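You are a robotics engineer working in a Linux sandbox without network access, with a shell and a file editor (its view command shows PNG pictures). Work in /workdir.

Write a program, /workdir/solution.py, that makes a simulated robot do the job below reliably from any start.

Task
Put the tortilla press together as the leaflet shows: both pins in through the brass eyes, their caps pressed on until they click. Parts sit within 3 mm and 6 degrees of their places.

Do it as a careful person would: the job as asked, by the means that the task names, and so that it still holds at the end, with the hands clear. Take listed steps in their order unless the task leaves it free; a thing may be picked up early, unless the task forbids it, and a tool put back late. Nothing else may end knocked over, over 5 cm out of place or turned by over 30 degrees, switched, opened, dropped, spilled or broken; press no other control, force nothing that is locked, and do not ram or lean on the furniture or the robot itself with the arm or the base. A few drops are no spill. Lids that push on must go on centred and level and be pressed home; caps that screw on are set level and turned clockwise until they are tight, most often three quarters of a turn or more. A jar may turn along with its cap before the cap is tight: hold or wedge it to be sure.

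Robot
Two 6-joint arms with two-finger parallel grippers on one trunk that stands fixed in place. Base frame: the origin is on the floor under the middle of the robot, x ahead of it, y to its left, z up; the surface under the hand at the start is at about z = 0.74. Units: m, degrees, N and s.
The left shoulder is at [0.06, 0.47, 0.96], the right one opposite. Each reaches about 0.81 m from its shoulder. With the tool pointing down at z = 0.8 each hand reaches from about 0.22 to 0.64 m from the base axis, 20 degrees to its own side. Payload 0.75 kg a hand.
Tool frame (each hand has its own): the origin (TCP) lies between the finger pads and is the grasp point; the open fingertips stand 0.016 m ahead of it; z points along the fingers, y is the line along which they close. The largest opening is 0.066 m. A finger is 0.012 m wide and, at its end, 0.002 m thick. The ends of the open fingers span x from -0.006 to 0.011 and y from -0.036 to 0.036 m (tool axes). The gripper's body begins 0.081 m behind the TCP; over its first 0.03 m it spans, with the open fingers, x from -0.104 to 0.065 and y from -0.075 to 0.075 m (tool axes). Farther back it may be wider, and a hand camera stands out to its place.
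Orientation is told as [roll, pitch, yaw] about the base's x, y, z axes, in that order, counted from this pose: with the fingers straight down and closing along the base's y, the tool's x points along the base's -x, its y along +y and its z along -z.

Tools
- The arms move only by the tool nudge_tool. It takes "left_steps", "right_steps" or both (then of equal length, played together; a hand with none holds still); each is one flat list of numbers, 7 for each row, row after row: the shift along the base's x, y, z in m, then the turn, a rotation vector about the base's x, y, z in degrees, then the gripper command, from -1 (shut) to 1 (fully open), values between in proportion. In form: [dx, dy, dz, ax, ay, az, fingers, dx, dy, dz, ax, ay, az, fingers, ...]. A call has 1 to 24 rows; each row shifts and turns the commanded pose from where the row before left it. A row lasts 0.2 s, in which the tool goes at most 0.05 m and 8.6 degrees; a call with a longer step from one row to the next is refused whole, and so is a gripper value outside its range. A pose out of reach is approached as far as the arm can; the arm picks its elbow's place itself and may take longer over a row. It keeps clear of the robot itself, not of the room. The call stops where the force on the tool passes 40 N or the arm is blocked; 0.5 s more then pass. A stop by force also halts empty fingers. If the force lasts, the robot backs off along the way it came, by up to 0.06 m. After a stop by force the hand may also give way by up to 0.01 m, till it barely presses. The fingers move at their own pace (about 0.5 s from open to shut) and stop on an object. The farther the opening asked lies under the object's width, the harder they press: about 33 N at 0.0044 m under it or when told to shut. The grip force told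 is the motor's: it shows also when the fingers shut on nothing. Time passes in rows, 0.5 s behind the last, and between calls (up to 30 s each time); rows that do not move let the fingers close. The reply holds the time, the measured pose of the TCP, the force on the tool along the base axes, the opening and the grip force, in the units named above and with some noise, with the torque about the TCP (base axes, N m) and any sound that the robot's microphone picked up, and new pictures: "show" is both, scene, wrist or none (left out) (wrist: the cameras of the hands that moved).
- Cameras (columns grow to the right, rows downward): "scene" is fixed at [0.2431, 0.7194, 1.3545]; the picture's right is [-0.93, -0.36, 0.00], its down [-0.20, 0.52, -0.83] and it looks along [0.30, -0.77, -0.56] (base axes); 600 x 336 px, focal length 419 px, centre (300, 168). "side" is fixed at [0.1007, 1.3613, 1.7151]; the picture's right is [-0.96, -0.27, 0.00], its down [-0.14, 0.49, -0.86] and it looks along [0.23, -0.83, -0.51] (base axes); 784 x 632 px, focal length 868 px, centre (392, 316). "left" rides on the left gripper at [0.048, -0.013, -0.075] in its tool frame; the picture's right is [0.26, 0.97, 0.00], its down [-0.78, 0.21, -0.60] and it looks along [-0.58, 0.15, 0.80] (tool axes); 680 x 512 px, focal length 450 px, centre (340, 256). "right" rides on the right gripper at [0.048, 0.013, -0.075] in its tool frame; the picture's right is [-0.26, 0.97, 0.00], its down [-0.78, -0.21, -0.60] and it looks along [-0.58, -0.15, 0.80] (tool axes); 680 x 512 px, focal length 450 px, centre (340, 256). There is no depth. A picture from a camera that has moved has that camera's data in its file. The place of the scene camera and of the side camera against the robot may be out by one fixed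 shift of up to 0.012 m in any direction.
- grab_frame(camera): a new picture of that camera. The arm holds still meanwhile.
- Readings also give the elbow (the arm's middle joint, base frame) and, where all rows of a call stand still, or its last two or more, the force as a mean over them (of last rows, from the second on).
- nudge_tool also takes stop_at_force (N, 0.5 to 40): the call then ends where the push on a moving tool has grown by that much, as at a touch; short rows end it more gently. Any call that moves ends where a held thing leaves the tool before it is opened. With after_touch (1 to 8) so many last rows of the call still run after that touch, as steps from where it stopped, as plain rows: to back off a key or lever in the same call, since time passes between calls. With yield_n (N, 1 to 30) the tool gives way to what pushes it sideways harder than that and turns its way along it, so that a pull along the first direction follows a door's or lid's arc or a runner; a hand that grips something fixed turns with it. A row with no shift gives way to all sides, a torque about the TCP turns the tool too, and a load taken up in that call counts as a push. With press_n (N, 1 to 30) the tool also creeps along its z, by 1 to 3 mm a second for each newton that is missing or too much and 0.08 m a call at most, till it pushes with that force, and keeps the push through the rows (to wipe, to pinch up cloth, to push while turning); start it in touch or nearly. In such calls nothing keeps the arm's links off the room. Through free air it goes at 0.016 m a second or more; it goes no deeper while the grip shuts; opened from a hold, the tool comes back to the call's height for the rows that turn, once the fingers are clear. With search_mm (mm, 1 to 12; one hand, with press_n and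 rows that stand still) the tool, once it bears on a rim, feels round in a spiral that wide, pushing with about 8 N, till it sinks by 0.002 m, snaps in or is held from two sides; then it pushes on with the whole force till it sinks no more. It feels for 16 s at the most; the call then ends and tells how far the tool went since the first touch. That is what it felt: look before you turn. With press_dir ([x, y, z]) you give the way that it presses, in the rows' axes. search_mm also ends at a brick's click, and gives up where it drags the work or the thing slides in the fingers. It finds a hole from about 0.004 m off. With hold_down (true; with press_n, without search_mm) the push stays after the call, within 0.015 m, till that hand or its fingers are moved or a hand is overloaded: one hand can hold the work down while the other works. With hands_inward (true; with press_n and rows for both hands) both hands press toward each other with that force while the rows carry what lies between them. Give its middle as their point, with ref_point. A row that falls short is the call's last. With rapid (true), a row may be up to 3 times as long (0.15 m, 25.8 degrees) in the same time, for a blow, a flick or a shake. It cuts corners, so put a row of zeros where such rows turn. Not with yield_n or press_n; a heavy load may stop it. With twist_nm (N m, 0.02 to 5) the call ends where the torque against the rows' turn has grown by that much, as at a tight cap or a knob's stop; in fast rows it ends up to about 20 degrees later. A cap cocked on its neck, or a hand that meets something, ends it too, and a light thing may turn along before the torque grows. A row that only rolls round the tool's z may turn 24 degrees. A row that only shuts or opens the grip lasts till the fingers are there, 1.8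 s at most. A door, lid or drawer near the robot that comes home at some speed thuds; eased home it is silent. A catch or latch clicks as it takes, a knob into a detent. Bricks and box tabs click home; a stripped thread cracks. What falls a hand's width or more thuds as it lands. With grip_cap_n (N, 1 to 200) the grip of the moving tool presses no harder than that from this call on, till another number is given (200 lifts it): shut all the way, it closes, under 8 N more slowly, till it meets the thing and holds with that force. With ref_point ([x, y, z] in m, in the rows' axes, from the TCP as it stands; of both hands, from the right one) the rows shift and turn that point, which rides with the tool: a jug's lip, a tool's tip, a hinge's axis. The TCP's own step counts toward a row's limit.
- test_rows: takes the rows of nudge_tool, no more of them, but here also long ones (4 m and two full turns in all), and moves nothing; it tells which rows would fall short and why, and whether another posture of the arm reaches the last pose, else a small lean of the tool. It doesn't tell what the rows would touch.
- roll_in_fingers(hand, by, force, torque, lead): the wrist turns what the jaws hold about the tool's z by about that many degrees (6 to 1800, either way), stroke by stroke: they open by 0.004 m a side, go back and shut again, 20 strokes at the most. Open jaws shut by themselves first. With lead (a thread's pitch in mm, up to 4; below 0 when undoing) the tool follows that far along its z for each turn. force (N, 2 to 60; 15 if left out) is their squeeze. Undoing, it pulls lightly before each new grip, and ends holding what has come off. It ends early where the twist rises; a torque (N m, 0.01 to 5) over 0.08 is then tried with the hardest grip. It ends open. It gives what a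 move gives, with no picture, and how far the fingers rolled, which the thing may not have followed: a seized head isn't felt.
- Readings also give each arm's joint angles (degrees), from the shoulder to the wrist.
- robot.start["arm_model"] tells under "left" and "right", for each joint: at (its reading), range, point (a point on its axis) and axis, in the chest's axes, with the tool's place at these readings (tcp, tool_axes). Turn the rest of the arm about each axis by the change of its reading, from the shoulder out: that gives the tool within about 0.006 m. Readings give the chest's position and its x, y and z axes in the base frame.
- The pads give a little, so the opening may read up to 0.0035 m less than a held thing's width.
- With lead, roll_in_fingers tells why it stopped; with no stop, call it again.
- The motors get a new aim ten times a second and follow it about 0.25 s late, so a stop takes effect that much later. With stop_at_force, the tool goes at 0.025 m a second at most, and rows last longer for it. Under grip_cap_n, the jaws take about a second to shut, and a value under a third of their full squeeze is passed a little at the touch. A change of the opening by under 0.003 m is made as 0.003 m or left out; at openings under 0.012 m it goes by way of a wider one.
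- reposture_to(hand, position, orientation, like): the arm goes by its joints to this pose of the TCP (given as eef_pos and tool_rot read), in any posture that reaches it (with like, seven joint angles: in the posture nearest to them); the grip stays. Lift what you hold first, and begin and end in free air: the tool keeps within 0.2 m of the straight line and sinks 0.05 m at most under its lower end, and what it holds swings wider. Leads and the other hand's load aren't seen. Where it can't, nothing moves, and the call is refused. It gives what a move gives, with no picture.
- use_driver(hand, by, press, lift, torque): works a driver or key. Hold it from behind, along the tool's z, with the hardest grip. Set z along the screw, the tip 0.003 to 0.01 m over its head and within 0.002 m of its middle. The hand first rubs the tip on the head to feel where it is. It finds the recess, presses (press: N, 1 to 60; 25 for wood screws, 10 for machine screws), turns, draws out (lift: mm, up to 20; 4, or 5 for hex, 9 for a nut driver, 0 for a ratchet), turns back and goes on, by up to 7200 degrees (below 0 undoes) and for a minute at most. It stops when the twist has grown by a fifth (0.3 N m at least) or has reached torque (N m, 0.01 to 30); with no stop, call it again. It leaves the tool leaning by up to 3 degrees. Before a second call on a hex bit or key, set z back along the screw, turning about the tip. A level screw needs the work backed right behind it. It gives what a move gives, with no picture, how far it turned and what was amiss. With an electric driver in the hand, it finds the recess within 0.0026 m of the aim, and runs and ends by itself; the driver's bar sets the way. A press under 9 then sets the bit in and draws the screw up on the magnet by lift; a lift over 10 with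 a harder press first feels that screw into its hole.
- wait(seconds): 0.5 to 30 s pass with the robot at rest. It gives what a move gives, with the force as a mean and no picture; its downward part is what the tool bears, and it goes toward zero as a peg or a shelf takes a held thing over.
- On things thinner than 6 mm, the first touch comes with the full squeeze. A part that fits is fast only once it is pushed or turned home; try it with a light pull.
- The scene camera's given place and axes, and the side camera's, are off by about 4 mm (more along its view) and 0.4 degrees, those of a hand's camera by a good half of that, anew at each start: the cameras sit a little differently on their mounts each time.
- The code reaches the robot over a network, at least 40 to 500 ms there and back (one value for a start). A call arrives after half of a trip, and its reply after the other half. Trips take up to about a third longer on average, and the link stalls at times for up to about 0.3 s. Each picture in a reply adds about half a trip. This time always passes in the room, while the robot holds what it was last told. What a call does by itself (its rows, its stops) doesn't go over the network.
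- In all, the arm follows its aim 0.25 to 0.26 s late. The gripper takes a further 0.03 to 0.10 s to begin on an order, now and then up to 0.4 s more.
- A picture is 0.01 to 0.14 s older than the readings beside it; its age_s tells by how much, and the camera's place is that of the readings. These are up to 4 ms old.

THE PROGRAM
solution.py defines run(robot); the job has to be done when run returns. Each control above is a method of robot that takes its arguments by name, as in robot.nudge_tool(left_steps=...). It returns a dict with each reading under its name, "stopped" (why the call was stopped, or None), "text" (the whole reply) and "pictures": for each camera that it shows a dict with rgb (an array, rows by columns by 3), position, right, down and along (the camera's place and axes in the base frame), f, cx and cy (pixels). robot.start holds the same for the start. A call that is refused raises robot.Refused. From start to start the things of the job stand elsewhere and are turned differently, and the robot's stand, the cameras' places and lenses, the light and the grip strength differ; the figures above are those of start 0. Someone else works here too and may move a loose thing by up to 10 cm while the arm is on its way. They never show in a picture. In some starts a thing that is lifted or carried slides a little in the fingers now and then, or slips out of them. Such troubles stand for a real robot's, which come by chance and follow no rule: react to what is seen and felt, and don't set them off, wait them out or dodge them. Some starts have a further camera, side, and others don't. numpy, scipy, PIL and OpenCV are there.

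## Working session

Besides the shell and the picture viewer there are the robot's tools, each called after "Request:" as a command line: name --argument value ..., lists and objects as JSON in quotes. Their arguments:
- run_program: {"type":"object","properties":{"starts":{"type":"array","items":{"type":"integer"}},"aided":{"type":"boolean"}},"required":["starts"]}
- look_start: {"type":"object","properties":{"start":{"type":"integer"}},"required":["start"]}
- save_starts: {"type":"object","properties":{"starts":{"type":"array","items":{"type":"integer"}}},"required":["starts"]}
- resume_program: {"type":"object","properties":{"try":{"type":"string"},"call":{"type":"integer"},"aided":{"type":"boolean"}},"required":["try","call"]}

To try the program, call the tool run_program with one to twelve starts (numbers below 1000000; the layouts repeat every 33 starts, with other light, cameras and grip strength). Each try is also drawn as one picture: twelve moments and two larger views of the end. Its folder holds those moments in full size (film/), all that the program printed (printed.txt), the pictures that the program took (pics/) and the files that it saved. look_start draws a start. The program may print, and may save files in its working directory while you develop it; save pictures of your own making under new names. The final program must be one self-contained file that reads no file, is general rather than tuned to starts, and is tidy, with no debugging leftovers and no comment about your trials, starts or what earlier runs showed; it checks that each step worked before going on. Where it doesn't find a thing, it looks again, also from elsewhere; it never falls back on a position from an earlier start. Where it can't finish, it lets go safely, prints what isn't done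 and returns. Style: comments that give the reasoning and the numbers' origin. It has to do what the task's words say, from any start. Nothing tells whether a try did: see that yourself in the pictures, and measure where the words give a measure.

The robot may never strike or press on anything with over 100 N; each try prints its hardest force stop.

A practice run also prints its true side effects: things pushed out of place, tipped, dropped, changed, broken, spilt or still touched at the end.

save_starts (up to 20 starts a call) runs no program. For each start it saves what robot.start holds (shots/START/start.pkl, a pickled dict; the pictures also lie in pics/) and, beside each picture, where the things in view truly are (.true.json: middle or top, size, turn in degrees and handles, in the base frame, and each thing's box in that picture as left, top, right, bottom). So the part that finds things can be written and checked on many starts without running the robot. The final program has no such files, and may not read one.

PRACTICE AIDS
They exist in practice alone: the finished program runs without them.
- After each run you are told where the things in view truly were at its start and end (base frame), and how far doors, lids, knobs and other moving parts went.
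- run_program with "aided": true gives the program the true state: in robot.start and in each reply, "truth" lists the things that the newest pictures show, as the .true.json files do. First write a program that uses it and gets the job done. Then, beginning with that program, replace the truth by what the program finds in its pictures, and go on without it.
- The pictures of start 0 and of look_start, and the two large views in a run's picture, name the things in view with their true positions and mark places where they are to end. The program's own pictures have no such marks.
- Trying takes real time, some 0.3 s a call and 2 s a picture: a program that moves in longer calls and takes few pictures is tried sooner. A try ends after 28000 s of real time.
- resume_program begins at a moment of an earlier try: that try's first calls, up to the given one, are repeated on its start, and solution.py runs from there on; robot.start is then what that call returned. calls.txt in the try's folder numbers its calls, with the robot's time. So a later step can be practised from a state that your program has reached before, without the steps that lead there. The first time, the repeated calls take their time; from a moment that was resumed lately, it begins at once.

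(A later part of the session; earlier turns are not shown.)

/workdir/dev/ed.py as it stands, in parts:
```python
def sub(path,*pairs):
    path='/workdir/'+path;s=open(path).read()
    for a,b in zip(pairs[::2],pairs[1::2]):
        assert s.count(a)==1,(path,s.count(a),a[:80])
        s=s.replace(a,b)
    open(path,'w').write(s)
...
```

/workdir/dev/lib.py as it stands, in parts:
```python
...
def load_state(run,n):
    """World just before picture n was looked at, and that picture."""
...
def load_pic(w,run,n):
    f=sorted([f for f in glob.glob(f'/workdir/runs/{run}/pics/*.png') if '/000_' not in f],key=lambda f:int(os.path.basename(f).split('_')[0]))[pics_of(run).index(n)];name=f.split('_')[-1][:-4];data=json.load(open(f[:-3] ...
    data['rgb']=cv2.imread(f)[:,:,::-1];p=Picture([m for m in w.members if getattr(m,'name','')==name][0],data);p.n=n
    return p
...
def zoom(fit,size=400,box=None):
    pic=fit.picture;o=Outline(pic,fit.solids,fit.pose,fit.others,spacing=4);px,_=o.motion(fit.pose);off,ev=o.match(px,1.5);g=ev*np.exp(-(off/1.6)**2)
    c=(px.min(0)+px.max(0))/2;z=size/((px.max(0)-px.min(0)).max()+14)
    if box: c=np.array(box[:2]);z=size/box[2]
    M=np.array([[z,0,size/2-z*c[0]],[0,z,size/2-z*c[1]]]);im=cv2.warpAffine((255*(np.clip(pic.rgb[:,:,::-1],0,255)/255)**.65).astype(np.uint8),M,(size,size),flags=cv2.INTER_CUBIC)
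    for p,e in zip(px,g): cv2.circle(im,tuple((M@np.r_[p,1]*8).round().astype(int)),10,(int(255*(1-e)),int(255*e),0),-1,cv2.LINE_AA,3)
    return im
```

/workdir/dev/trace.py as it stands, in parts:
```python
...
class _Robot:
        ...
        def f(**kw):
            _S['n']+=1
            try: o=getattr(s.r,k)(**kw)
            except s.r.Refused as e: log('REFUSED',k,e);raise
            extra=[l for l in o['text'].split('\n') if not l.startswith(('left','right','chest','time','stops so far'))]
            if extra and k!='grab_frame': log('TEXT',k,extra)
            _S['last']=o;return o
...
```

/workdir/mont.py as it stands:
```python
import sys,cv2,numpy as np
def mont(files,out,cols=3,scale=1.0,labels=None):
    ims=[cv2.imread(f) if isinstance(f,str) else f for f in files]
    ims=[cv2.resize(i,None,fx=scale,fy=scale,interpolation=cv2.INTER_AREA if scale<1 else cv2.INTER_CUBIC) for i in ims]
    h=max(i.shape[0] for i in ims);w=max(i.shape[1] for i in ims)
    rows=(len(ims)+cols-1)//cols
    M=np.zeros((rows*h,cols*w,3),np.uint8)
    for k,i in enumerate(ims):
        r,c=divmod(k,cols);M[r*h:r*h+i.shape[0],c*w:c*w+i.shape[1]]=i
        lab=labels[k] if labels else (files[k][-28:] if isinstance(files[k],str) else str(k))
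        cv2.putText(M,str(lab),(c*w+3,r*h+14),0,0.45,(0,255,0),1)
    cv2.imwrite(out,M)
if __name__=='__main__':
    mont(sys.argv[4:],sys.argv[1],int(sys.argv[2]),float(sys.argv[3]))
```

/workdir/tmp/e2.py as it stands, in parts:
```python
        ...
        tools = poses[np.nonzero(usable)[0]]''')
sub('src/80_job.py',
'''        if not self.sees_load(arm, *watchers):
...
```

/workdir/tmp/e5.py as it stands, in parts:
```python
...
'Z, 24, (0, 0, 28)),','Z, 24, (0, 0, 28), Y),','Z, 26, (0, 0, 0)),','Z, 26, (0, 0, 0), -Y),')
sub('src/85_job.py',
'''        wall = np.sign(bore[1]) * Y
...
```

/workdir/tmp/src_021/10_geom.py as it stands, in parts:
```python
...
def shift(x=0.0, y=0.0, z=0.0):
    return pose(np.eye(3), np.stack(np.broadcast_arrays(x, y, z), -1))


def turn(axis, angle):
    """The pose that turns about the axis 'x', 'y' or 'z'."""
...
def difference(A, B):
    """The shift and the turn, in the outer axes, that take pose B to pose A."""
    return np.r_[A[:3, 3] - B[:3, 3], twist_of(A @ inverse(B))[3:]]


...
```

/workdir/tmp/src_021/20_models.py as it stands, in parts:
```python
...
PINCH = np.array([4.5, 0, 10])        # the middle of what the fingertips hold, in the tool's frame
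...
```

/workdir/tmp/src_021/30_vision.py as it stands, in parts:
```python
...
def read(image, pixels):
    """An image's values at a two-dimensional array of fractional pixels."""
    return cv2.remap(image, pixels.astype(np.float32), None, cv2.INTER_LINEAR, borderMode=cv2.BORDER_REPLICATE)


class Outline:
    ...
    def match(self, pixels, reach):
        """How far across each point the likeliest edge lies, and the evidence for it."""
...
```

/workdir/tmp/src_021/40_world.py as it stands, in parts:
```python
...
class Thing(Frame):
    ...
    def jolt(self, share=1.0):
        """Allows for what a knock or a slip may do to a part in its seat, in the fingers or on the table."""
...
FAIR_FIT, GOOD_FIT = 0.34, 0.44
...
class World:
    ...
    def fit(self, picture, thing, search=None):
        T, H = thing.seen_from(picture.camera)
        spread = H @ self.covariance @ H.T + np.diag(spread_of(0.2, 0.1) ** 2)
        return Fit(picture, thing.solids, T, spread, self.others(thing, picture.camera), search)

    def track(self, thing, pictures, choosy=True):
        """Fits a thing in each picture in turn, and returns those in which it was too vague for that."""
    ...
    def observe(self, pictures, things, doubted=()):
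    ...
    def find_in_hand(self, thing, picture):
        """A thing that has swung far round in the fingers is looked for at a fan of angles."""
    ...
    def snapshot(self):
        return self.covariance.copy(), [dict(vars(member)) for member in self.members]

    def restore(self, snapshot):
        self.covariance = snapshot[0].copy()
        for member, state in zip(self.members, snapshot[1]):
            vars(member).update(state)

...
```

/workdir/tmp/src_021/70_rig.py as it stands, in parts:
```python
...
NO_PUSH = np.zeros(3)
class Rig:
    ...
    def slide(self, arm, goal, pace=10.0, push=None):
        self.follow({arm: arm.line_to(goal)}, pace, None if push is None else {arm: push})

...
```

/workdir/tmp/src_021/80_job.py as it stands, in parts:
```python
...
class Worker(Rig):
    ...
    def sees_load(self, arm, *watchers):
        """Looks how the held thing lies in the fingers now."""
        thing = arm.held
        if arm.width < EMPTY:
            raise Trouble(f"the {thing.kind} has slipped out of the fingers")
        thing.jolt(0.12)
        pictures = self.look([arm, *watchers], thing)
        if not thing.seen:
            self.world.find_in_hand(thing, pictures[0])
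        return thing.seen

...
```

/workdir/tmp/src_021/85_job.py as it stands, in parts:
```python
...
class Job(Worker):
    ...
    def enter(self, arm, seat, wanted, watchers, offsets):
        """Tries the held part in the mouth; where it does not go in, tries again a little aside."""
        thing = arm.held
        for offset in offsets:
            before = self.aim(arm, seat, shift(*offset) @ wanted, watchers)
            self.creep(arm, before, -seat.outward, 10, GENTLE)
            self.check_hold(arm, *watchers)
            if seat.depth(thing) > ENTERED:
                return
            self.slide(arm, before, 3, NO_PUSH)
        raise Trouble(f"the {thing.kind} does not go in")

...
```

```bash
cd /workdir && grep -a TROUBLE runs/021_*/trace.txt | cut -c1-120 | grep -v start122; n=$(grep -a TROUBLE runs/021_start120/trace.txt | head -1 | awk '{print $1}'); W=200 dev/tr 021_start120 $((n-230)) $((n+110)) | grep -a -E "block|TROUBLE|plan" | sed 's/| top plate \[[^]]*\] [0-9.]* //' | cut -c1-170
```

```text
runs/021_start101/trace.txt:  42     TROUBLE the plate has moved
runs/021_start103/trace.txt: 120        TROUBLE the plate has moved
runs/021_start103/trace.txt: 145        TROUBLE stopped in row 7 (left hand): the held thing left the tool; the commande
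runs/021_start105/trace.txt:  73        TROUBLE the plate has moved
runs/021_start120/trace.txt: 456      TROUBLE the block does not go in
 255 fill wear block
 255 fit_block wear block block
 255 inspect block
 259 find block True [638.1 -378.8 751.8] 34 [-1 0 0.] [(71, 61), (68, 77)]
 259 plan 40 right z [0.3 -0.2 -0.9] x [0.8 -0.4 0.4] place (array([390.3, 44 , 804.6]), -130)
 286 inspect block
 290 find block True [393.7 47 802.6] 16 [-1 -0 0.] [(69, 77), (67, 53)]
 290 plan 40 left z [0.1 -0.9 -0.5] x [-0 0.5 -0.9] place None
 301 present left wear block
 304 enter left wear block [0 -54 40.]
 306 seen [305, 306] bas:l59/78,r46/105 pla:l81/197,r87/249 blo:l86/66,r51/47 | wear block [-3.4 -3.3 26.9] 1.2 slip [-1.3 -0.1 1 0.1 12.1 -0.7]
 315 seen [314, 315] bas:l61/62,r49/107 pla:l82/204,r86/219 blo:l84/66,r32/47 | wear block [0.9 0.4 14.5] 1.4 slip [-1.6 -0.1 1.6 0.1 13.7 -0.7]
 325 seen [324, 325] bas:l63/70,r49/103 pla:l82/183,r85/191 blo:l86/66,r56/41 | wear block [1.5 -0.3 9.6] 0.3 slip [-1.1 -0.1 0.4 0 12.8 -0.7]
 328 seen [327, 328] bas:l64/57,r49/103 pla:l83/217,r85/216 blo:l83/66,r44/47 | wear block [-1.4 -1.9 13.7] 1.5 slip [-1.1 -0.2 0.4 0.1 12.4 -0.7]
 331 seen [330, 331] bas:l66/61,r50/106 pla:l82/202,r85/217 blo:l80/66,r41/48 | wear block [0.6 0 13.9] 1.5 slip [-1 -0.2 0.6 0.2 14.1 -0.6]
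 345 seen [344, 345] bas:l57/67,r43/107 pla:l81/189,r83/194 blo:l81/66,r53/42 | wear block [1.2 0.4 9.7] 0.7 slip [-1 -0.2 0.5 0.2 14.3 -0.5]
 348 seen [347, 348] bas:l69/57,r46/106 pla:l81/207,r84/237 blo:l80/66,r32/48 | wear block [-0.8 -0.3 15.1] 0.3 slip [-1.3 -0.2 1.1 0.2 14.5 -0.4]
 363 seen [362, 363] bas:l62/63,r45/105 pla:l79/190,r83/197 blo:l81/66,r52/41 | wear block [1.2 0.3 9.4] 1.1 slip [-1.1 -0.2 0.4 0.1 12.8 -0.5]
 366 seen [365, 366] bas:l62/58,r46/106 pla:l81/203,r84/220 blo:l79/67,r31/48 | wear block [-0.3 -1.1 13.7] 0.5 slip [-1.3 -0.2 1.1 0.1 14.3 -0.5]
 375 seen [374, 375] bas:l59/70,r45/105 pla:l80/184,r85/192 blo:l81/66,r53/42 | wear block [1.4 -0.2 9.2] 0.8 slip [-1.1 -0.2 0.5 0.1 12.9 -0.5]
 378 seen [377, 378] bas:l62/57,r47/105 pla:l81/211,r86/234 blo:l80/66,r34/48 | wear block [-0.1 -0.8 15.1] 0.3 slip [-0.9 -0.2 0.4 0.1 14.5 -0.5]
 393 seen [392, 393] bas:l60/68,r46/102 pla:l80/197,r85/195 blo:l81/66,r54/42 | wear block [0.6 -0.4 9.7] 0.1 slip [-1 -0.2 0.4 0 14.1 -0.5]
 396 seen [395, 396] bas:l72/53,r45/105 pla:l80/211,r86/238 blo:l78/67,r36/48 | wear block [-0.3 -0.8 16.4] 0.2 slip [-1 -0.2 0.5 0.1 14.6 -0.5]
 412 seen [411, 412] bas:l61/72,r44/105 pla:l76/151,r84/190 blo:l81/67,r55/42 | wear block [2.9 0 9.] 0.6 slip [-0.9 -0.2 0.3 0 14.6 -0.5]
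 415 seen [414, 415] bas:l63/58,r46/106 pla:l81/209,r86/238 blo:l79/66,r40/48 | wear block [0.3 -1.2 16.3] 0.3 slip [-0.9 -0.2 0.4 0.1 14.6 -0.4]
 429 seen [428, 429] bas:l58/68,r44/105 pla:l80/195,r84/199 blo:l82/67,r50/41 | wear block [0.6 1.2 9.6] 0.1 slip [-0.9 -0.1 0.3 0 14.4 -0.4]
 432 seen [431, 432] bas:l62/63,r45/105 pla:l81/208,r86/239 blo:l79/67,r34/47 | wear block [0.3 0.5 17.4] 0.4 slip [-0.9 -0.2 0.3 0 14.5 -0.4]
 440 seen [439, 440] bas:l63/68,r47/106 pla:l77/222,r86/236 blo:l80/66,r34/47 | wear block [-1 -0.7 14.8] 0.4 slip [-1 -0.2 0.5 0.1 14.5 -0.3]
 455 seen [454, 455] bas:l68/68,r42/106 pla:l80/202,r83/195 blo:l82/67,r54/42 | wear block [1.3 -0.7 9.3] 0.3 slip [-0.9 -0.2 0.3 0.1 14.4 -0.3]
 456 TROUBLE the block does not go in
 460 seen [460] bas:l64/60 pla:l79/227 blo:l80/66 | wear block [-2.4 -2.2 25.6] 0.8 slip [-1.3 -0.2 1.2 0.2 14.5 -0.2]
 477 find block True [411.5 -58.5 802.2] -74 [-1 0 0.] [(77, 21)]
 484 fill wear block
 484 fit_block wear block block
 484 inspect block
 488 find block True [412.8 -60.2 804.6] -106 [-1 -0 0.] [(73, 46), (67, 63)]
 488 plan 40 right z [-0.1 0.9 -0.5] x [0 -0.5 -0.9] place None
 497 present right wear block
 500 enter right wear block [0 -54 40.]
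 502 seen [501, 502] bas:r61/93,l52/81 pla:r87/148,l86/243 blo:r81/108,l52/57 | wear block [1.6 -1.4 31.2] 1.6 slip [-0 -0.7 -0.7 -0.4 1.7 -0.2]
 511 seen [510, 511] bas:r69/75,l58/85 pla:r85/123,l85/230 blo:r81/93,l49/56 | wear block [0.4 0.4 15.9] 0.3 slip [-0.1 -0.2 -0.9 -0.2 1.8 -0.1]
 525 seen [524, 525] bas:r67/71,l59/79 pla:r83/135,l82/184 blo:r80/94,l71/44 | wear block [0.2 0.2 4.7] 0.2 slip [-0.3 0.1 -0.7 -0 1.8 -0.2]
 536 confirm wear block block
 538 seen [537, 538] bas:r64/99,l55/81 pla:r82/226,l85/181 blo:r65/64,l65/25 | wear block [0.9 0.4 -1.1] 0.5
 540 plan 24 right z [0 -0.3 -1.] x [0.1 -1 0.3] place None
```

```bash
cd /workdir && dev/mo 021_120 2 0.8 324 325 392 393; W=200 dev/tr 021_start120 315 326 all | cut -c1-200
```

```text
 315 seen [314, 315] bas:l61/62,r49/107 pla:l82/204,r86/219 blo:l84/66,r32/47 | top plate [0.4 -0.2 -0.1] 0.2 | wear block [0.9 0.4 14.5] 1.4 slip [-1.6 -0.1 1.6 0.1 13.7 -0.7]
 316 l [467 10 851.6] err [-1.1 0.2 -0.2 0.1 -0 -0.1] F [-3.1 3 -1.4] w39.4 
 317 l [468 9.9 852.1] err [-0.1 0.1 0.4 -0.1 0.1 0.2] F [-0.9 0.6 -0.7] w39.4 
 317 creep left [468 10 852.] 10.0 2.4
 318 l [469.9 8.6 852.5] err [1.8 -1.2 2.9 -0.4 -0.4 0.] F [-1.2 1.4 -0.8] w39.4 push 0.0
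 319 l [466.8 11.5 846.4] err [-1.3 1.7 -3.6 0.4 0.3 -0.1] F [0.8 -0.9 -1.] w39.4 push 1.0
 320 l [468.3 9.2 845.] err [0.2 -0.5 1 -0.2 -0 -0.] F [-2.8 2.9 0.] w39.4 push 0.0
 321 l [469.3 7.7 844.9] err [1.2 -2 2.5 -0.7 -0.3 0.] F [2.2 -1.5 3.3] w39.4 push 0.2
 322 l [468.3 8.2 844.9] err [0.3 -1.6 2.5 -0.5 -0 -0.1] F [0.2 -0.4 3.6] w39.4 push 1.2
 323 l [468.2 8 844.8] err [0.2 -1.7 2.4 -0.6 -0 0.] F [1.9 -1.9 8.6] w39.4 push 2.4
 325 seen [324, 325] bas:l63/70,r49/103 pla:l82/183,r85/191 blo:l86/66,r56/41 | top plate [0.5 -0.2 -0.1] 0.2 | wear block [1.5 -0.3 9.6] 0.3 slip [-1.1 -0.1 0.4 0 12.8 -0.7]
 326 l [466.2 10.5 849.2] err [-1.9 0.7 -2.5 0.1 0.4 -0.2] F [0.2 -0 -2.4] w39.4 push 0.0
```

View /workdir/tmp/m1.png

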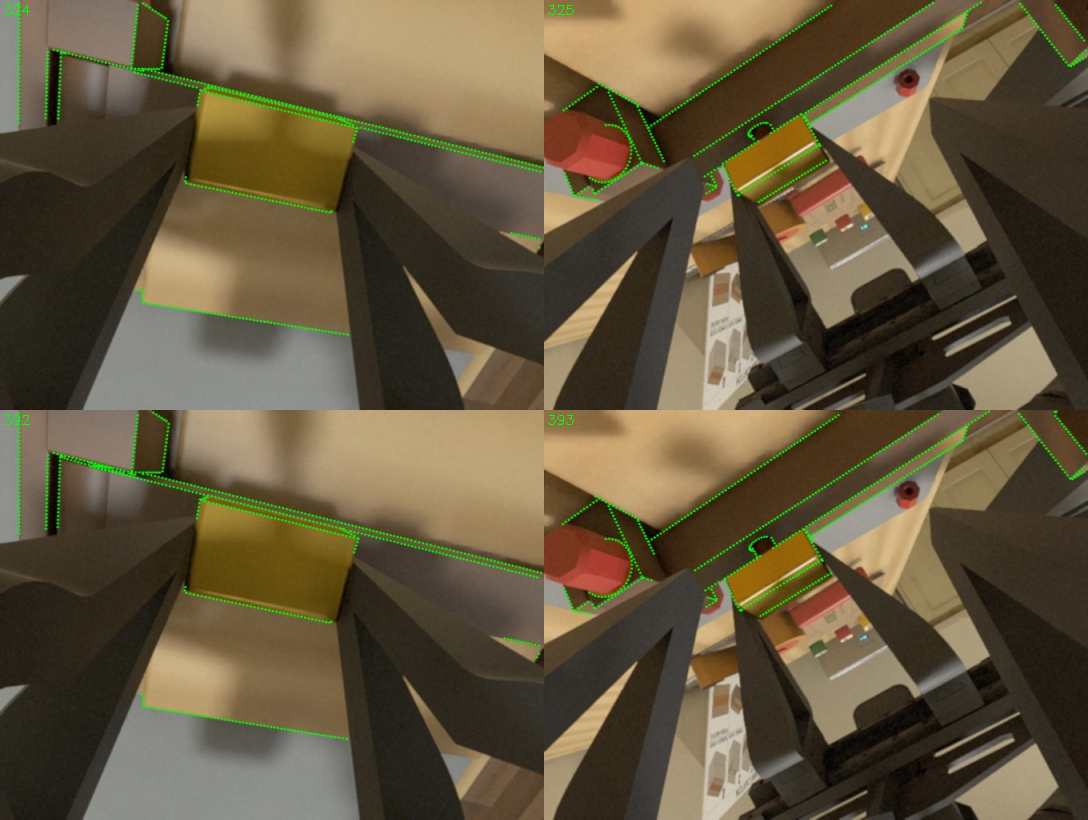

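```bash
cd /workdir && W=200 dev/tr 021_start120 286 306 all | grep -a -v ' err \[' | cut -c1-200; cat src/40_world.py | sed -n 65,493p
```

```text
 286 inspect block
 286 watch block
 288 seen [288] bas:r78/223 pla:r84/223 | top plate [0.4 -0.4 -0.2] 0.3
 288 keep
 288 watch block
 290 seen [290] bas:r71/39 pla:r83/157 boa:r85/64 | top plate [0.4 -0.4 -0.2] 0.3
 290 find block True [393.7 47 802.6] 16 [-1 -0 0.] [(69, 77), (67, 53)]
 290 plan 40 left z [0.1 -0.9 -0.5] x [-0 0.5 -0.9] place None
 290 pick
 291 seize left block [-10 -0 16.]
 293 seen [293] bas:l75/88 pla:l83/198 blo:l69/42 | top plate [0.2 -0.3 -0.1] 0.3
 296 seen [296] bas:l63/33 pla:l76/192 blo:l74/53 | top plate [0.1 -0.3 -0.1] 0.3
 299 width 39.4 F [-1.6 1.5 2.4] grip 32.9
 301 seen [301] bas:l69/90 pla:l88/187 blo:l77/94 | top plate [-0 -0.3 -0.1] 0.2 slip [-0.8 -0 1.3 0.1 10.1 -0.6]
 301 present left wear block
 303 oversee left 2.0
 303 watch block
 304 enter left wear block [0 -54 40.]
 306 seen [305, 306] bas:l59/78,r46/105 pla:l81/197,r87/249 blo:l86/66,r51/47 | top plate [0.2 -0.3 -0.1] 0.2 | wear block [-3.4 -3.3 26.9] 1.2 slip [-1.3 -0.1 1 0.1 12.1 -0.7]
class Frame:
    """A pose that is being estimated: `local` in its parent's frame, or in the room's if it has no parent."""

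    def __init__(self, world, parent, local, spread):
        self.world, self.parent, self.local = world, parent, local
        self.rows = world.enlist(self, spread)

    @property
    def pose(self):
        return self.parent.pose @ self.local if self.parent else self.local

    def own_slopes(self):
        return np.eye(len(self.world.covariance))[self.rows]

    def slopes(self):
        """How the pose's twist depends on the filter's errors."""
        J = self.own_slopes()
        return J + adjoint(inverse(self.local)) @ self.parent.slopes() if self.parent else J

    def seen_from(self, other):
        """The pose in another frame, with its slopes."""
        if other is None:
            return self.pose, self.slopes()
        T = inverse(other.pose) @ self.pose
        return T, self.slopes() - adjoint(inverse(T)) @ other.slopes()

    def correct(self, step):
        self.local = self.local @ twist_pose(step)

    def loosen(self, spread, frame=np.eye(4)):
        """Allows for an unseen motion, whose spread is told in a frame within this one."""
        A = adjoint(frame) * spread
        self.world.covariance[self.rows, self.rows] += A @ A.T

    def attach(self, parent):
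        self.local, H = self.seen_from(parent)
        self.parent = parent
        self.world.recast(self.rows, H)

    def restart(self, parent, local, spread, frame=np.eye(4)):
        self.parent, self.local = parent, local
        self.world.recast(self.rows, 0)
        self.loosen(spread, frame)


class Camera(Frame):
    def __init__(self, world, name, parent, local, spread):
        super().__init__(world, parent, local, spread)
        self.name, self.grey = name, BOARD_RGB

    def balance(self, picture):
        """Takes the board's colour as this camera sees it: the commonest near-grey before the robot."""
        pixels = picture.project(apply(inverse(self.pose), grid(range(260, 680, 5), range(-450, 450, 5), [BOARD])))
        pixels = pixels[picture.holds(pixels)]
        if len(pixels):
            logs = read(picture.logs, pixels[None])[0]
            for slack in (1.0, 0.6, 0.35):
                r, g, b = (logs - self.grey).T
                near = (abs(r) < 0.25 + 0.15 * slack) & (abs(r - g) < 0.12 * slack) & (abs(g - b) < 0.09 * slack)
                if near.sum() > 200:
                    self.grey = np.median(logs[near], 0)


class Thing(Frame):
    """A part of the kit. Its parent is the tool that holds it or the part that it sits in, if any."""

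    def __init__(self, world, kind):
        super().__init__(world, None, shift(), np.zeros(6))
        self.kind, self.solids = kind, MODELS[kind]
        self.skin = skin_of(self.solids)
        self.middle = (self.skin.min(0) + self.skin.max(0)) / 2
        self.small = kind in ("block", "pin", "cap")
        self.known = self.fallen = False
        self.lost_at, self.range = np.zeros(3), np.inf      # where to look for it
        self.fits, self.score = [], 0.0
        self.lookalikes = LOOKALIKES.get(kind, shift([0]))
        self.votes = np.zeros(len(self.lookalikes))         # the evidence for each

    @property
    def body(self):
        return self.solids, self.pose

    @property
    def postures(self):
        return (POSTURES if self.fallen else RESTS)[self.kind]

    @property
    def astray(self):
        """Whether it is a fallen wooden part, which the rest of the press is easily taken for."""
        return self.fallen and not self.small

    @property
    def placed(self):
        """Whether it is known, and so is any part that it sits in."""
        return self.known and (not isinstance(self.parent, Thing) or self.parent.placed)

    @property
    def loose(self):
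        return self.kind in GRIPS and not self.parent

    @property
    def seen(self):
        """Whether the latest pictures showed it where it is thought to be."""
        return any(fit.quality > FAIR_FIT for fit in self.fits)

    @property
    def missed(self):
        """Whether they should have shown it, and did not."""
        return not self.seen and any(fit.size > (12 if self.small else 50) for fit in self.fits)

    @property
    def ambiguous(self):
        return (self.votes[1:] > -0.12).any()

    def tell_ends(self, fit):
        """Changes to a lookalike pose once the holes speak for that."""
        turns = self.lookalikes
        if len(turns) > 1 and not isinstance(self.parent, Thing):
            votes = self.votes + np.array([fit.holes(T) for T in fit.pose @ turns])
            best = votes.argmax() if votes.max() > votes[0] + 0.1 else 0
            self.votes = np.maximum(votes[np.arange(len(turns)) ^ best] - votes[best], -0.6)
            if best:
                self.local = self.local @ turns[best]
                self.world.recast(self.rows, adjoint(inverse(turns[best])) @ self.own_slopes())
                self.loosen(spread_of(0.7, 0.1))

    def jolt(self, share=1.0):
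        """Allows for what a knock or a slip may do to a part in its seat, in the fingers or on the table."""
        if isinstance(self.parent, Thing):
            play = spread_of(3, 4) if self.small else np.array([2, 2, 1, 1, 0.5, 1.5])
            self.loosen(share * play, shift(*self.middle))
        elif self.parent:
            self.loosen(share * np.array([7, 1, 7, 3, 12, 3]), inverse(self.local) @ shift(*PINCH))
        else:
            level = inverse(self.pose) @ shift(*apply(self.pose, self.middle))
            self.loosen(share * np.array([7, 7, 0.3, 0.3, 0.3, 5]), level)


# Right fits mostly score 0.5 to 0.9, wrong ones under 0.3. Where a thing is expected, less will do.
FAIR_FIT, GOOD_FIT = 0.34, 0.44
# The spreads, in level axes, of a newly found thing's pose.
LYING = np.array([60, 60, 0.5, 0.5, 0.5, 30])
LYING_ANYHOW = np.array([60, 60, 8, 8, 8, 30])


class World:
    """A Kalman filter over the errors of all the frames."""

    def __init__(self):
        self.covariance, self.members, self.arms = np.zeros((0, 0)), [], []
        # The large things come first, as their fits narrow the search for the small ones.
        self.things = [Thing(self, kind) for kind in
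                       ("base", "plate", "board", "lever", "leaflet", "block", "pin", "pin", "cap", "cap")]
        self.base, self.plate, self.board, self.lever, self.leaflet, self.block = self.things[:6]
        self.pins, self.caps = self.things[6:8], self.things[8:]
        self.reserved = []                  # room in which nothing is to be set down

    def enlist(self, member, spread):
        rows = slice(len(self.covariance), len(self.covariance) + len(spread))
        self.covariance = np.pad(self.covariance, (0, len(spread)))
        self.covariance[rows, rows] = np.diag(np.square(spread))
        self.members.append(member)
        return rows

    def recast(self, rows, H):
        """Replaces some of the errors by the combinations H of all of them."""
        F = np.eye(len(self.covariance))
        F[rows] = H
        self.covariance = F @ self.covariance @ F.T

    def bodies(self, without=()):
        return [thing.body for thing in self.things if thing.placed and thing not in without]

    def missing(self):
        return [thing for thing in self.things if not thing.known and thing is not self.leaflet]

    def lose(self, thing):
        """Forgets where a thing is. It may have come to lie anyhow."""
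        thing.attach(None)
        if not (thing.fallen or thing.small):
            # Large things do not roll, and the floor and the leaflet's drawings have their colours.
            thing.lost_at, thing.range = apply(thing.pose, thing.middle), 160
        thing.known, thing.fallen = False, thing is not self.base

    def measure(self, frame, origin, information, pull):
        """Takes in a measured twist of `frame` against `origin`, as its information and that times the twist."""
        T, H = frame.seen_from(origin)
        shared = self.covariance @ H.T
        spread = H @ shared
        damping = np.linalg.inv(np.eye(6) + information @ spread)
        wanted = T @ twist_pose(spread @ damping @ pull)
        gain = shared @ np.linalg.inv(spread + 1e-9 * np.eye(6))
        # The errors are too large for one linear step to land on the wanted pose.
        for _ in range(3):
            step = gain @ twist_of(inverse(frame.pose) @ (origin.pose if origin else np.eye(4)) @ wanted)
            for member in self.members:
                member.correct(step[member.rows])
        H = frame.seen_from(origin)[1]
        shared = self.covariance @ H.T
        loss = shared @ np.linalg.solve(np.eye(6) + information @ H @ shared, information) @ shared.T
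        self.covariance = self.covariance - (loss + loss.T) / 2

    def absorb(self, frame, fit):
        """Takes in a fit, allowing for what the model and the readings may be off by."""
        eye = inverse(fit.pose)[:3, 3]
        sight = fit.centre - eye
        # An outline a little too wide or narrow looks like a change of distance.
        depth = sight * (0.15 + 0.2 * length(sight) / fit.picture.f) / fit.extent
        noise = np.diag(spread_of(0.1 + 0.0006 * length(sight), 0.1 + 8 / fit.extent) ** 2)
        noise[:3, :3] += np.outer(depth, depth)
        A = adjoint(shift(*fit.centre))
        damping = np.linalg.inv(np.eye(6) + fit.information @ A @ noise @ A.T)
        self.measure(frame, fit.picture.camera, damping @ fit.information, damping @ fit.pull)

    def others(self, thing, camera):
        """Everything else that a camera may see, in its frame."""
        bodies = self.bodies(without=[thing])
        for arm in self.arms:
            bodies += [(arm.fingers, arm.tool.pose)] if arm.camera is camera else arm.bodies()
        back = inverse(camera.pose)
        return [(solids, back @ T) for solids, T in bodies]

    def fit(self, picture, thing, search=None):
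        T, H = thing.seen_from(picture.camera)
        spread = H @ self.covariance @ H.T + np.diag(spread_of(0.2, 0.1) ** 2)
        return Fit(picture, thing.solids, T, spread, self.others(thing, picture.camera), search)

    def track(self, thing, pictures, choosy=True):
        """Fits a thing in each picture in turn, and returns those in which it was too vague for that."""
        vague = []
        for picture in pictures:
            fit = self.fit(picture, thing)
            # A short piece of outline matches something anywhere, given enough leeway.
            if choosy and fit.size < 6 + 2.5 * fit.leeway:
                vague.append(picture)
                continue
            thing.fits = thing.fits + [fit]
            if fit.quality > FAIR_FIT:
                self.absorb(thing, fit)
                thing.tell_ends(fit)
        return vague

    def match(self, thing):
        """The latest fits' quality, as a mean that a single bad one spoils. The fitted plate counts with the base."""
        fits = thing.fits + [self.fit(fit.picture, self.plate) for fit in thing.fits if self.plate.parent is thing]
        weights = np.sqrt([fit.size + 1e-6 for fit in fits])
        return np.exp(np.log([max(fit.quality, 0.1) for fit in fits]) @ weights / weights.sum())

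    def pursue(self, thing, pictures, doubted):
        """Tracks a thing where it is expected or, if the pictures like that much better, a little way off."""
        start, fresh = self.snapshot(), not thing.fits
        vague = self.track(thing, pictures)
        shown, size = [fit.picture for fit in thing.fits], sum(fit.size for fit in thing.fits)
        if fresh and (size > 15 if doubted else size > 80 and thing.loose) and self.match(thing) < 0.65:
            best, record = self.snapshot(), max(self.match(thing) + 0.12, GOOD_FIT)
            for first in range(len(shown)):
                self.restore(start)
                thing.jolt()
                self.track(thing, shown[first:] + shown[:first], choosy=False)
                match = self.match(thing)
                if match > record and sum(fit.size for fit in thing.fits) > 0.6 * size:
                    best, record = self.snapshot(), match
            self.restore(best)
        return vague

    def observe(self, pictures, things, doubted=()):
        for thing in self.things:
            thing.fits = []
            thing.loosen(spread_of(0.06, 0.02))
        tasks = {thing: pictures for thing in self.things if thing.placed and thing in things}
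        # What was too vague at first gets a second turn, when the rest has shown where the camera is.
        for _ in range(2):
            tasks = {thing: self.pursue(thing, left, thing in doubted) for thing, left in tasks.items()}

    def find_in_hand(self, thing, picture):
        """A thing that has swung far round in the fingers is looked for at a fan of angles."""
        thing.jolt()
        best = thing.local
        for thing.local in shift(*PINCH) @ turn("y", np.arange(-80, 81, 16)) @ shift(*-PINCH) @ best:
            fit = self.fit(picture, thing)
            if fit.size > 25 and fit.quality > max([GOOD_FIT] + [old.quality for old in thing.fits]):
                best, thing.fits = thing.local, [fit]
        thing.local = best
        if thing.seen:
            self.absorb(thing, thing.fits[0])

    def levels_for(self, thing):
        """The heights of the surfaces on which a thing may lie."""
        if thing in (self.board, self.leaflet):
            return [TABLE]
        if thing.fallen:
            return [BOARD, TABLE, *(BOARD + height for height in (22, 42, 62, 80))]     # base, plate, rib, block
        if thing.small:
            return [BOARD, TABLE] + [self.plate.pose[2, 3] + 16] * self.plate.known
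        return [BOARD]

    def hover(self, thing, poses, count):
        """How far a thing at these poses is from being borne all round its middle, going by so many of its points."""
        points = apply(poses, sample(thing.skin, count))
        gaps = gap(points[..., None, :], self.bodies([thing]) + [(TABLE_TOP, self.board.pose)])
        toward = (points - apply(poses, [thing.middle])) @ apply(turn("z", range(0, 360, 45)), X).T > -20
        return np.where(toward, gaps[..., None], np.inf).min(-2).max(-1)

    def places(self, picture, kind, rest, level):
        """Level frames on a grid, where the picture might show such a thing resting."""
        if kind == "board":
            x, y, yaw = grid(range(330, 630, 12), range(-220, 221, 12), range(-105, -74, 3)).T
        elif kind == "leaflet":
            x, y, yaw = (grid(range(230, 430, 12), range(-360, 361, 15), range(-120, -59, 5))
                         + (*self.board.pose[:2, 3], 0)).T
        else:
            # Some pixel of the thing's most telling colour must show this point of it.
            colour = WALNUT if kind in ("base", "plate") else MODELS[kind][0].colour
            points = top_view(kind, rest)[colour]
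            anchor = points[np.minimum(length(points - points[:, None]), 15).sum(1).argmin()]
            step, turns = (8, 60) if colour == WALNUT else (4, 48 if kind == "pin" else 16)
            if self.board.known:
                spots = apply(self.board.pose, grid(range(-470, 471, step), range(-230, 311, step), [0]))
            else:
                spots = grid(range(220, 780, step), range(-560, 561, step), [0.0])
            spots[:, 2] = level + anchor[2]
            pixels = picture.project(apply(inverse(picture.camera.pose), spots))
            spots = spots[picture.holds(pixels) & (picture.like(colour, pixels) > 0.5)]
            frames = shift(*spots.T)[:, None] @ turn("z", np.arange(turns) * 360 / turns) @ shift(*-anchor)
            return frames.reshape(-1, 4, 4)
        return shift(x, y, level) @ turn("z", yaw)

    def proposals(self, picture, thing, near, radius):
        """Poses at which the picture's colours suit the thing, the best and most varied first."""
        found, picture = [], picture.for_search(self.others(thing, picture.camera))
        for (rest, posture), level in itertools.product(enumerate(thing.postures), self.levels_for(thing)):
            places = self.places(picture, thing.kind, rest, level)
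            places = places[length(apply(places @ posture, thing.middle)[:, :2] - near[:2]) < radius]
            if self.board.known and thing is not self.leaflet:
                # Something has to bear the thing, and nothing to be in its way.
                skin = apply(posture, thing.skin)
                feet = apply(places, [skin[skin[:, 2] < 6.5].mean(0) * (1, 1, 0)])
                places = places[gap(feet + 6 * Z, self.bodies(), 1) > -3.5]
                places = places[self.hover(thing, places @ posture, 50) < (18 if thing.fallen else 9)]
            for rank, (score, T) in enumerate(rank_by_colour(picture, thing.kind, rest, places, 8)):
                found.append((score * (0.9 if rest else 1) * 0.96 ** rank, T))
        return [T for _, T in sorted(found, key=lambda item: -item[0])]

    def snapshot(self):
        return self.covariance.copy(), [dict(vars(member)) for member in self.members]

    def restore(self, snapshot):
        self.covariance = snapshot[0].copy()
        for member, state in zip(self.members, snapshot[1]):
            vars(member).update(state)

    def doubles(self, thing):
        """The other pins and caps whose red heads are thought to be where this one's is."""
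        reds = self.pins + self.caps
        return [twin for twin in reds
                if thing in reds and twin is not thing and twin.placed and length((twin.pose - thing.pose)[:3, 3]) < 17]

    def try_pose(self, thing, T, spread, pictures, tried):
        """Fits a thing from the pose T in the first picture, then in the rest, and tells how well they bear it out."""
        level, rolled = inverse(T) @ shift(*apply(T, thing.middle)), abs(thing.pose[2, 0])
        thing.restart(None, T, spread, level)
        # The first search has to bridge the steps of the grid that the pose came from.
        leeway = np.minimum(spread, (5, 5, 3, 3, 3, 7 if thing is self.block else 4))
        if thing is self.board:
            leeway = (25, 8, 0.5, 0.1, 0.1, 2)
        A = adjoint(level) * leeway
        fit = self.fit(pictures[0], thing, search=A @ A.T)
        marks = apply(pictures[0].camera.pose @ fit.pose, thing.skin[::7])
        if fit.quality < GOOD_FIT or fit.weakest < 0.3 or any(length(marks - old).max() < 2.5 for old in tried):
            return 0.0
        # A glimpse is not enough: with its shaft out of sight, any cap would pass for a pin.
        if fit.share_in_view() < (0.6 if thing.small else 0.3 * thing.fallen):
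            return 0.0
        tried.append(marks)
        self.absorb(thing, fit)
        if any(twin.parent or twin.kind != thing.kind for twin in self.doubles(thing)):
            return 0.0
        # Only a fall rolls the lever over.
        thing.votes = -0.6 * abs(abs((T @ thing.lookalikes)[:, 2, 0]) - rolled) * (not thing.fallen)
        thing.tell_ends(fit)
        thing.known, thing.fits = True, [fit]
        self.track(thing, pictures[1:], choosy=False)
        bar = 0.35 + 0.06 * (spread is LYING_ANYHOW)        # a pose that is free to lean fits a little better anyway
        if thing.astray or spread is LYING_ANYHOW:
            sunk = -gap(apply(thing.pose, thing.skin), self.bodies([thing]), -2) - 2
            bar += 0.015 * max(sunk, self.hover(thing, thing.pose, len(thing.skin)) - 6)
        scores = [np.sqrt(fit.size) * (fit.quality - bar) for fit in thing.fits if fit.size >= 3]
        # A fallen thing has so many poses that one picture is easily matched, so dissent counts twice.
        return sum(scores) + min(*scores, 0) * thing.fallen

    def find(self, thing, pictures, nearby=False):
        """Looks for a thing afresh. Of the poses that any picture suggests, takes the one they all bear out best.

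        Unless it is to be found `nearby`, a known thing keeps its pose if that was better borne out.
        """
        former, where = [thing.pose] * nearby, (thing.lost_at, thing.range)
        if nearby and not thing.astray:
            where = apply(thing.pose, thing.middle), 150
        if thing is self.block and thing.fallen and self.plate.known:
            former.append(self.plate.pose @ SOCKET)         # it may have dropped into its hole
        thing.fits, thing.range = [], thing.range + 8       # each search goes a little wider
        best, record, tried = self.snapshot(), thing.score * (thing.known and not nearby), []
        thing.known = False
        start = self.snapshot()

        def consider(poses, order):
            nonlocal best, record
            for T, spread in itertools.product(poses, [LYING, LYING_ANYHOW][:1 + thing.fallen]):
                self.restore(start)
                thing.score = self.try_pose(thing, T, spread, order, tried)
                if thing.score > record:
                    best, record = self.snapshot(), thing.score
            self.restore(best)

        for first, picture in enumerate(pictures):
            self.restore(start)
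            order = pictures[first:] + pictures[:first]
            # Colour tells little of a lever that lies on the walnut of the press, so more of its poses get a try.
            count = 10 + (15 if thing is self.lever and thing.fallen else 5 if nearby else 2) * len(thing.postures)
            consider(former + self.proposals(picture, thing, *where)[:count], order)
            if thing.astray and record > 0:
                # Its long edges match wherever it is along them.
                consider(thing.pose @ shift(y=range(-48, 49, 12)), order)
        for twin in self.doubles(thing):
            if record > 0 and twin.loose:
                self.lose(twin)
        return record > 0
```

```bash
cd /workdir && cat > tmp/t2.py <<'E'
exec(open('/workdir/dev/lib.py').read())
run='021_start120';ims=[]
for a,b in ((305,306),(314,315),(324,325)):
    w,p=load_state(run,b);ps=[load_pic(w,run,a),p];th=w.block
    w.observe(ps,[w.base,w.plate]);start=w.snapshot();L=th.local;res=[]
    for ang in range(-48,49,8):
        w.restore(start);th.jolt();th.local=shift(*PINCH)@turn('y',ang)@shift(*-PINCH)@L;th.fits=[]
        w.track(th,ps,choosy=False);d=difference(th.local,L)
        print(b,ang,d.round(1),[(int(100*f.quality),int(f.size)) for f in th.fits],round(w.match(th),2));res.append((w.match(th),th.fits))
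    ims+=[zoom(f,350) for f in max(res,key=lambda r:r[0])[1]]
mont(ims,'/workdir/tmp/m1.png',2,1.0,list('abcdef'))
E
OMP_NUM_THREADS=1 python3 tmp/t2.py
```

```text
306 -48 [ -8.1   0.5   6.9  -0.6 -15.6  -0.1] [(80, 66), (11, 55)] 0.32
306 -40 [ -8.1   0.7   6.7  -0.9 -15.6  -0.5] [(80, 66), (11, 55)] 0.32
306 -32 [ -8.1   0.5   6.8  -0.1 -15.4   0. ] [(81, 66), (11, 55)] 0.32
306 -24 [ -3.4  -0.1  -2.8   0.1 -10.2  -0.1] [(62, 68), (64, 44)] 0.63
306 -16 [ 1.8  0.1  1.8  0.4 11.5  0. ] [(62, 69), (36, 48)] 0.49
306 -8 [-1.4 -0.1 -1.9 -0.2 -6.7 -0.3] [(87, 90), (60, 45)] 0.75
306 0 [ 0.2 -0.2 -0.9 -0.7 -2.1  0.5] [(68, 67), (49, 46)] 0.59
306 8 [-0.2 -0.1 -0.2 -0.1  2.3 -0.2] [(86, 66), (52, 47)] 0.68
306 16 [-1.5 -0.2 11.5  1.6 46.1  1. ] [(62, 84), (16, 52)] 0.35
306 24 [-3.6 -0.8  8.2  0.2  2.6 -0.1] [(71, 64), (8, 47)] 0.29
306 32 [-5.9 -0.2  9.4  1.8 -2.8  1.2] [(73, 68), (8, 46)] 0.3
306 40 [ 3.8  0.2  3.2  3.1 51.5  3. ] [(67, 89), (24, 73)] 0.41
306 48 [ 6.  -0.2 -0.6  1.  56.1  0.3] [(65, 76), (29, 69)] 0.45
315 -48 [ -7.9   0.5   7.2  -0.1 -17.5   0.2] [(79, 66), (10, 62)] 0.29
315 -40 [ -8.    0.7   7.1  -0.9 -17.8  -0.2] [(78, 67), (9, 61)] 0.29
315 -32 [ -7.9   0.5   7.2  -0.  -17.6  -0. ] [(77, 67), (10, 62)] 0.29
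315 -24 [-14.5  -0.7  12.9  -1.4 -49.8  -0.3] [(52, 66), (16, 36)] 0.32
315 -16 [ -7.7  -0.1  10.7   1.  -10.5   0.5] [(71, 92), (9, 59)] 0.3
315 -8 [-0.7 -0.2 -2.1  0.1 -8.6  0.2] [(81, 91), (40, 49)] 0.61
315 0 [ 0.6 -0.1 -0.2 -0.   2.   0.1] [(84, 66), (34, 47)] 0.56
315 8 [ 0.3  0.3  5.7 -0.3 26.9 -0.4] [(71, 87), (17, 43)] 0.4
315 16 [-2.7 -0.9  8.   1.1  2.4  0.6] [(72, 65), (6, 42)] 0.3
315 24 [-2.7 -0.9  8.   1.   2.5  0.6] [(73, 65), (6, 42)] 0.3
315 32 [ 2.9  0.1  2.4 -1.  38.1 -1.4] [(67, 100), (23, 44)] 0.44
315 40 [ 4.6  0.9  1.7  1.7 56.   1.4] [(70, 79), (30, 66)] 0.47
315 48 [ 6.  -0.1 -0.9  0.6 58.6  0.1] [(66, 69), (30, 68)] 0.45
325 -48 [ -8.   -0.8   6.9   4.7 -19.1   1.1] [(74, 90), (21, 39)] 0.46
325 -40 [ -8.    0.7   4.   -0.1 -23.9   0.1] [(84, 64), (30, 34)] 0.55
325 -32 [-10.9  -0.3   5.8   0.4 -56.   -0.1] [(68, 94), (17, 35)] 0.4
325 -24 [ -1.3  -0.1  -2.7  -0.1 -10.   -0. ] [(86, 93), (70, 46)] 0.8
325 -16 [-0.8 -0.1 -2.7 -0.  -9.1 -0. ] [(86, 91), (68, 47)] 0.79
325 -8 [-0.8 -0.1 -2.7 -0.1 -9.  -0. ] [(87, 91), (68, 47)] 0.79
325 0 [ 0.3  0.  -1.3 -0.3 -1.2 -0.2] [(85, 67), (55, 41)] 0.7
325 8 [-3.3 -0.9  7.7  1.  -0.7  0.4] [(73, 64), (6, 45)] 0.3
325 16 [-3.2  0.2  7.4 -0.6 -0.7 -0.7] [(76, 64), (6, 45)] 0.3
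325 24 [ 2.   0.6  5.5  1.4 49.6  0.9] [(64, 78), (26, 43)] 0.44
325 32 [-3.4 -1.   7.8  1.1 -0.6  0.6] [(74, 63), (6, 45)] 0.3
325 40 [-0.5  1.1  8.  -2.6 32.  -2.1] [(65, 98), (18, 38)] 0.4
325 48 [-2.1 -1.3 11.9  0.4 31.1 -0.2] [(61, 102), (18, 38)] 0.39
```

```bash
cd /workdir && cat dev/ed.py && cat > tmp/e1.py <<'E'
import sys;sys.path.insert(0,'dev')
from ed import *
s=open('src/40_world.py').read()
a=s.index('    def find_in_hand');b=s.index('    def levels_for')
s=s[:a]+'''    def find_in_hand(self, thing, pictures):
        """Tries a held thing at a fan of angles, in case it has swung in the fingers otherwise than thought."""
        best, record = self.snapshot(), max(GOOD_FIT, self.match(thing) + 0.04 if thing.seen else 0)
        thing.jolt()
        start, angles = self.snapshot(), np.r_[-80:81:16, -8, 8]
        for T in shift(*PINCH) @ turn("y", angles) @ shift(*-PINCH) @ thing.local:
            self.restore(start)
            thing.local, thing.fits = T, []
            self.track(thing, pictures, choosy=False)
            if thing.fits[0].size > 25 and self.match(thing) > record:
                best, record = self.snapshot(), self.match(thing)
        self.restore(best)

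'''+s[b:]
open('src/40_world.py','w').write(s)
sub('src/80_job.py','self.world.find_in_hand(thing, pictures[0])','self.world.find_in_hand(thing, pictures)')
sub('src/85_job.py','''                return
            self.slide(arm, before, 3, NO_PUSH)''','''                return
            self.world.find_in_hand(thing, [fit.picture for fit in thing.fits])
            self.slide(arm, before, 3, NO_PUSH)''')
E
python3 tmp/e1.py; cat dev/trace.py | head -80; cat dev/x_1.py
```

```text
def sub(path,*pairs):
    path='/workdir/'+path;s=open(path).read()
    for a,b in zip(pairs[::2],pairs[1::2]):
        assert s.count(a)==1,(path,s.count(a),a[:80])
        s=s.replace(a,b)
    open(path,'w').write(s)
def swap(path,name,text):
    """Replaces the function or method of that name."""
    import re
    path='/workdir/'+path;s=open(path).read()
    ms=list(re.finditer(r'^( *)def '+name+r'\(.*\n(?:\1 .*\n|\n(?=\1 ))*',s,re.M));assert len(ms)==1,(name,len(ms))
    m=ms[0];text=text.strip('\n')
    open(path,'w').write(s[:m.start()]+(text+'\n' if text else '')+(s[m.end():] if text else s[m.end():].lstrip('\n')))
import pickle,time,traceback,os
np.set_printoptions(suppress=True,linewidth=200,precision=1)
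_LOG=open('trace.txt','w');_S={'n':0,'depth':0,'pic':0}
def log(*a): print('%4d'%_S['n'],' '*_S['depth'],*a,file=_LOG,flush=True)
def _name(x):
    if isinstance(x,(Arm,Seat)): return x.name
    if isinstance(x,Thing): return x.kind
    if isinstance(x,np.ndarray) and x.shape==(4,4): return str(x[:3,3].round())
    if isinstance(x,(int,float)): return '%.1f'%x
    return ''
def _wrap(cls,name,after=None,quiet=False):
    f=getattr(cls,name,None)
    if f is None: return
    def g(self,*a,**k):
        if not quiet: log(name,*filter(None,map(_name,a)))
        _S['depth']+=1
        try: r=f(self,*a,**k)
        except Trouble as e:
            if not hasattr(e,'told'): e.told=1;log('TROUBLE',e)
            raise
        finally: _S['depth']-=1
        if after: after(self,r,*a,**k)
        return r
    setattr(cls,name,g)
def _draw(world,pic):
    im=(255*(np.clip(pic.rgb[:,:,::-1],0,255)/255.)**.7).astype(np.uint8).copy()
    for th in world.things:
        for f in th.fits:
            if f.picture is pic:
                o=Outline(pic,f.solids,f.pose,f.others)
                for p in pic.project(apply(f.pose,o.points)): cv2.circle(im,tuple((p*8).round().astype(int)),7,(0,255,0) if f.quality>FAIR_FIT else (255,0,255),-1,cv2.LINE_AA,3)
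    cv2.imwrite('o%03d.jpg'%pic.n,im,[cv2.IMWRITE_JPEG_QUALITY,92])
def _fits(w): return ' '.join(t.kind[:3]+':'+','.join('%s%d/%d'%(f.picture.camera.name[0],100*f.quality,f.size) for f in t.fits) for t in w.things if t.fits)
def _observed(w,r,pics,*a,**k):
    job=_S['job'];m=''
    for t in w.things:
        for s in job.seats:
            if t.fits and t in s.things and s.host.known and length(s.misfit(t)[0]*(1-.7*abs(s.out)))<40: m+=' | %s %s %.1f'%(s.name,*s.misfit(t))
    for a in job.arms:
        if a.held and hasattr(a,'_g'): m+=' slip '+str(twist_of(shift(*-PINCH)@a.held.local@a._g@shift(*PINCH)))
    log(' seen',[p.n for p in pics],_fits(w),m)
    for p in pics: _draw(w,p)
def _found(w,r,t,pics,*a,**k):
    log(' find',t.kind,r,apply(t.pose,t.middle),'%.0f'%yaw_of(t.pose),t.pose[2,:3],[(int(100*f.quality),int(f.size)) for f in t.fits])
    for p in pics: _draw(w,p)
def _pic(job,p,*a):
    p.n=_S['n'];p.name=p.camera.name;w=job.world;old=[t.fits for t in w.things]
    for t in w.things: t.fits=[]
    pickle.dump(dict(cov=w.covariance.astype(np.float64),members=[{k:(('M',w.members.index(v)) if any(v is m for m in w.members) else v) for k,v in vars(m).items() if k not in('world','solids','skin','fits')} for m in w.members],
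      arms=[{k:(('M',w.members.index(v)) if any(v is m for m in w.members) else v) for k,v in vars(a).items() if k!='world'} for a in w.arms]),open('w%03d.pkl'%p.n,'wb'))
    for t,f in zip(w.things,old): t.fits=f
def _slid(job,r,ways,pace=40,pushes=None):
    if pace<=10:
        for arm,way in ways.items():
            goal=arm.linkage.links(way[-1])[2]@arm.tool.local
            log('  .',arm.name[0],arm.tool.pose[:3,3],'err',difference(arm.tool.pose,goal),'F',arm.force,'w%.1f'%arm.width,'' if not pushes else 'push %.1f'%length(pushes[arm]))
class _Robot:
    def __init__(s,r): s.r=r;s.start=r.start;s.Refused=r.Refused
    def __getattr__(s,k):
        def f(**kw):
            _S['n']+=1
            try: o=getattr(s.r,k)(**kw)
            except s.r.Refused as e: log('REFUSED',k,e);raise
            extra=[l for l in o['text'].split('\n') if not l.startswith(('left','right','chest','time','stops so far'))]
            if extra and k!='grab_frame': log('TEXT',k,extra)
            _S['last']=o;return o
        return f
for _n in [n for n in [*vars(Job),*vars(Worker)] if not n.startswith('_') and n not in('picture','look','check_hold','hold','park','take_stock','view','aim','sees_load','previous','free_hands','position_base','free_grasp')]+['creep','recommand','squeeze']: _wrap(Job,_n)
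_wrap(Job,'grip',lambda j,r,a,*x:log(' width %.1f'%a.width,'F',a.force,'grip',_S['last'].get(a.name+'_grip_force')),True)
_wrap(Job,'hold',lambda j,r,a,t,g:setattr(a,'_g',g),True)
_wrap(Job,'picture',_pic,True);_wrap(Job,'follow',_slid,True);_wrap(World,'observe',_observed,True);_wrap(World,'find',_found,True)
_wrap(Job,'__init__',lambda j,*a:_S.update(job=j),True)
_wrap(Transfer,'__init__',lambda t,*a,**k:log(' plan',t.width,t.arm.name,'z',(t.thing.pose@t.grasp)[:3,2],'x',(t.thing.pose@t.grasp)[:3,0],'place',None if t.place is None else (apply(t.place,t.thing.middle),int(yaw_of(t.place)))),True)
_run=run
def run(robot):
    try: _run(_Robot(robot))
    except Exception: log('CRASH',traceback.format_exc().replace('\n',' / ')[-900:]);print('CRASH')
    log('cpu',time.process_time())
```

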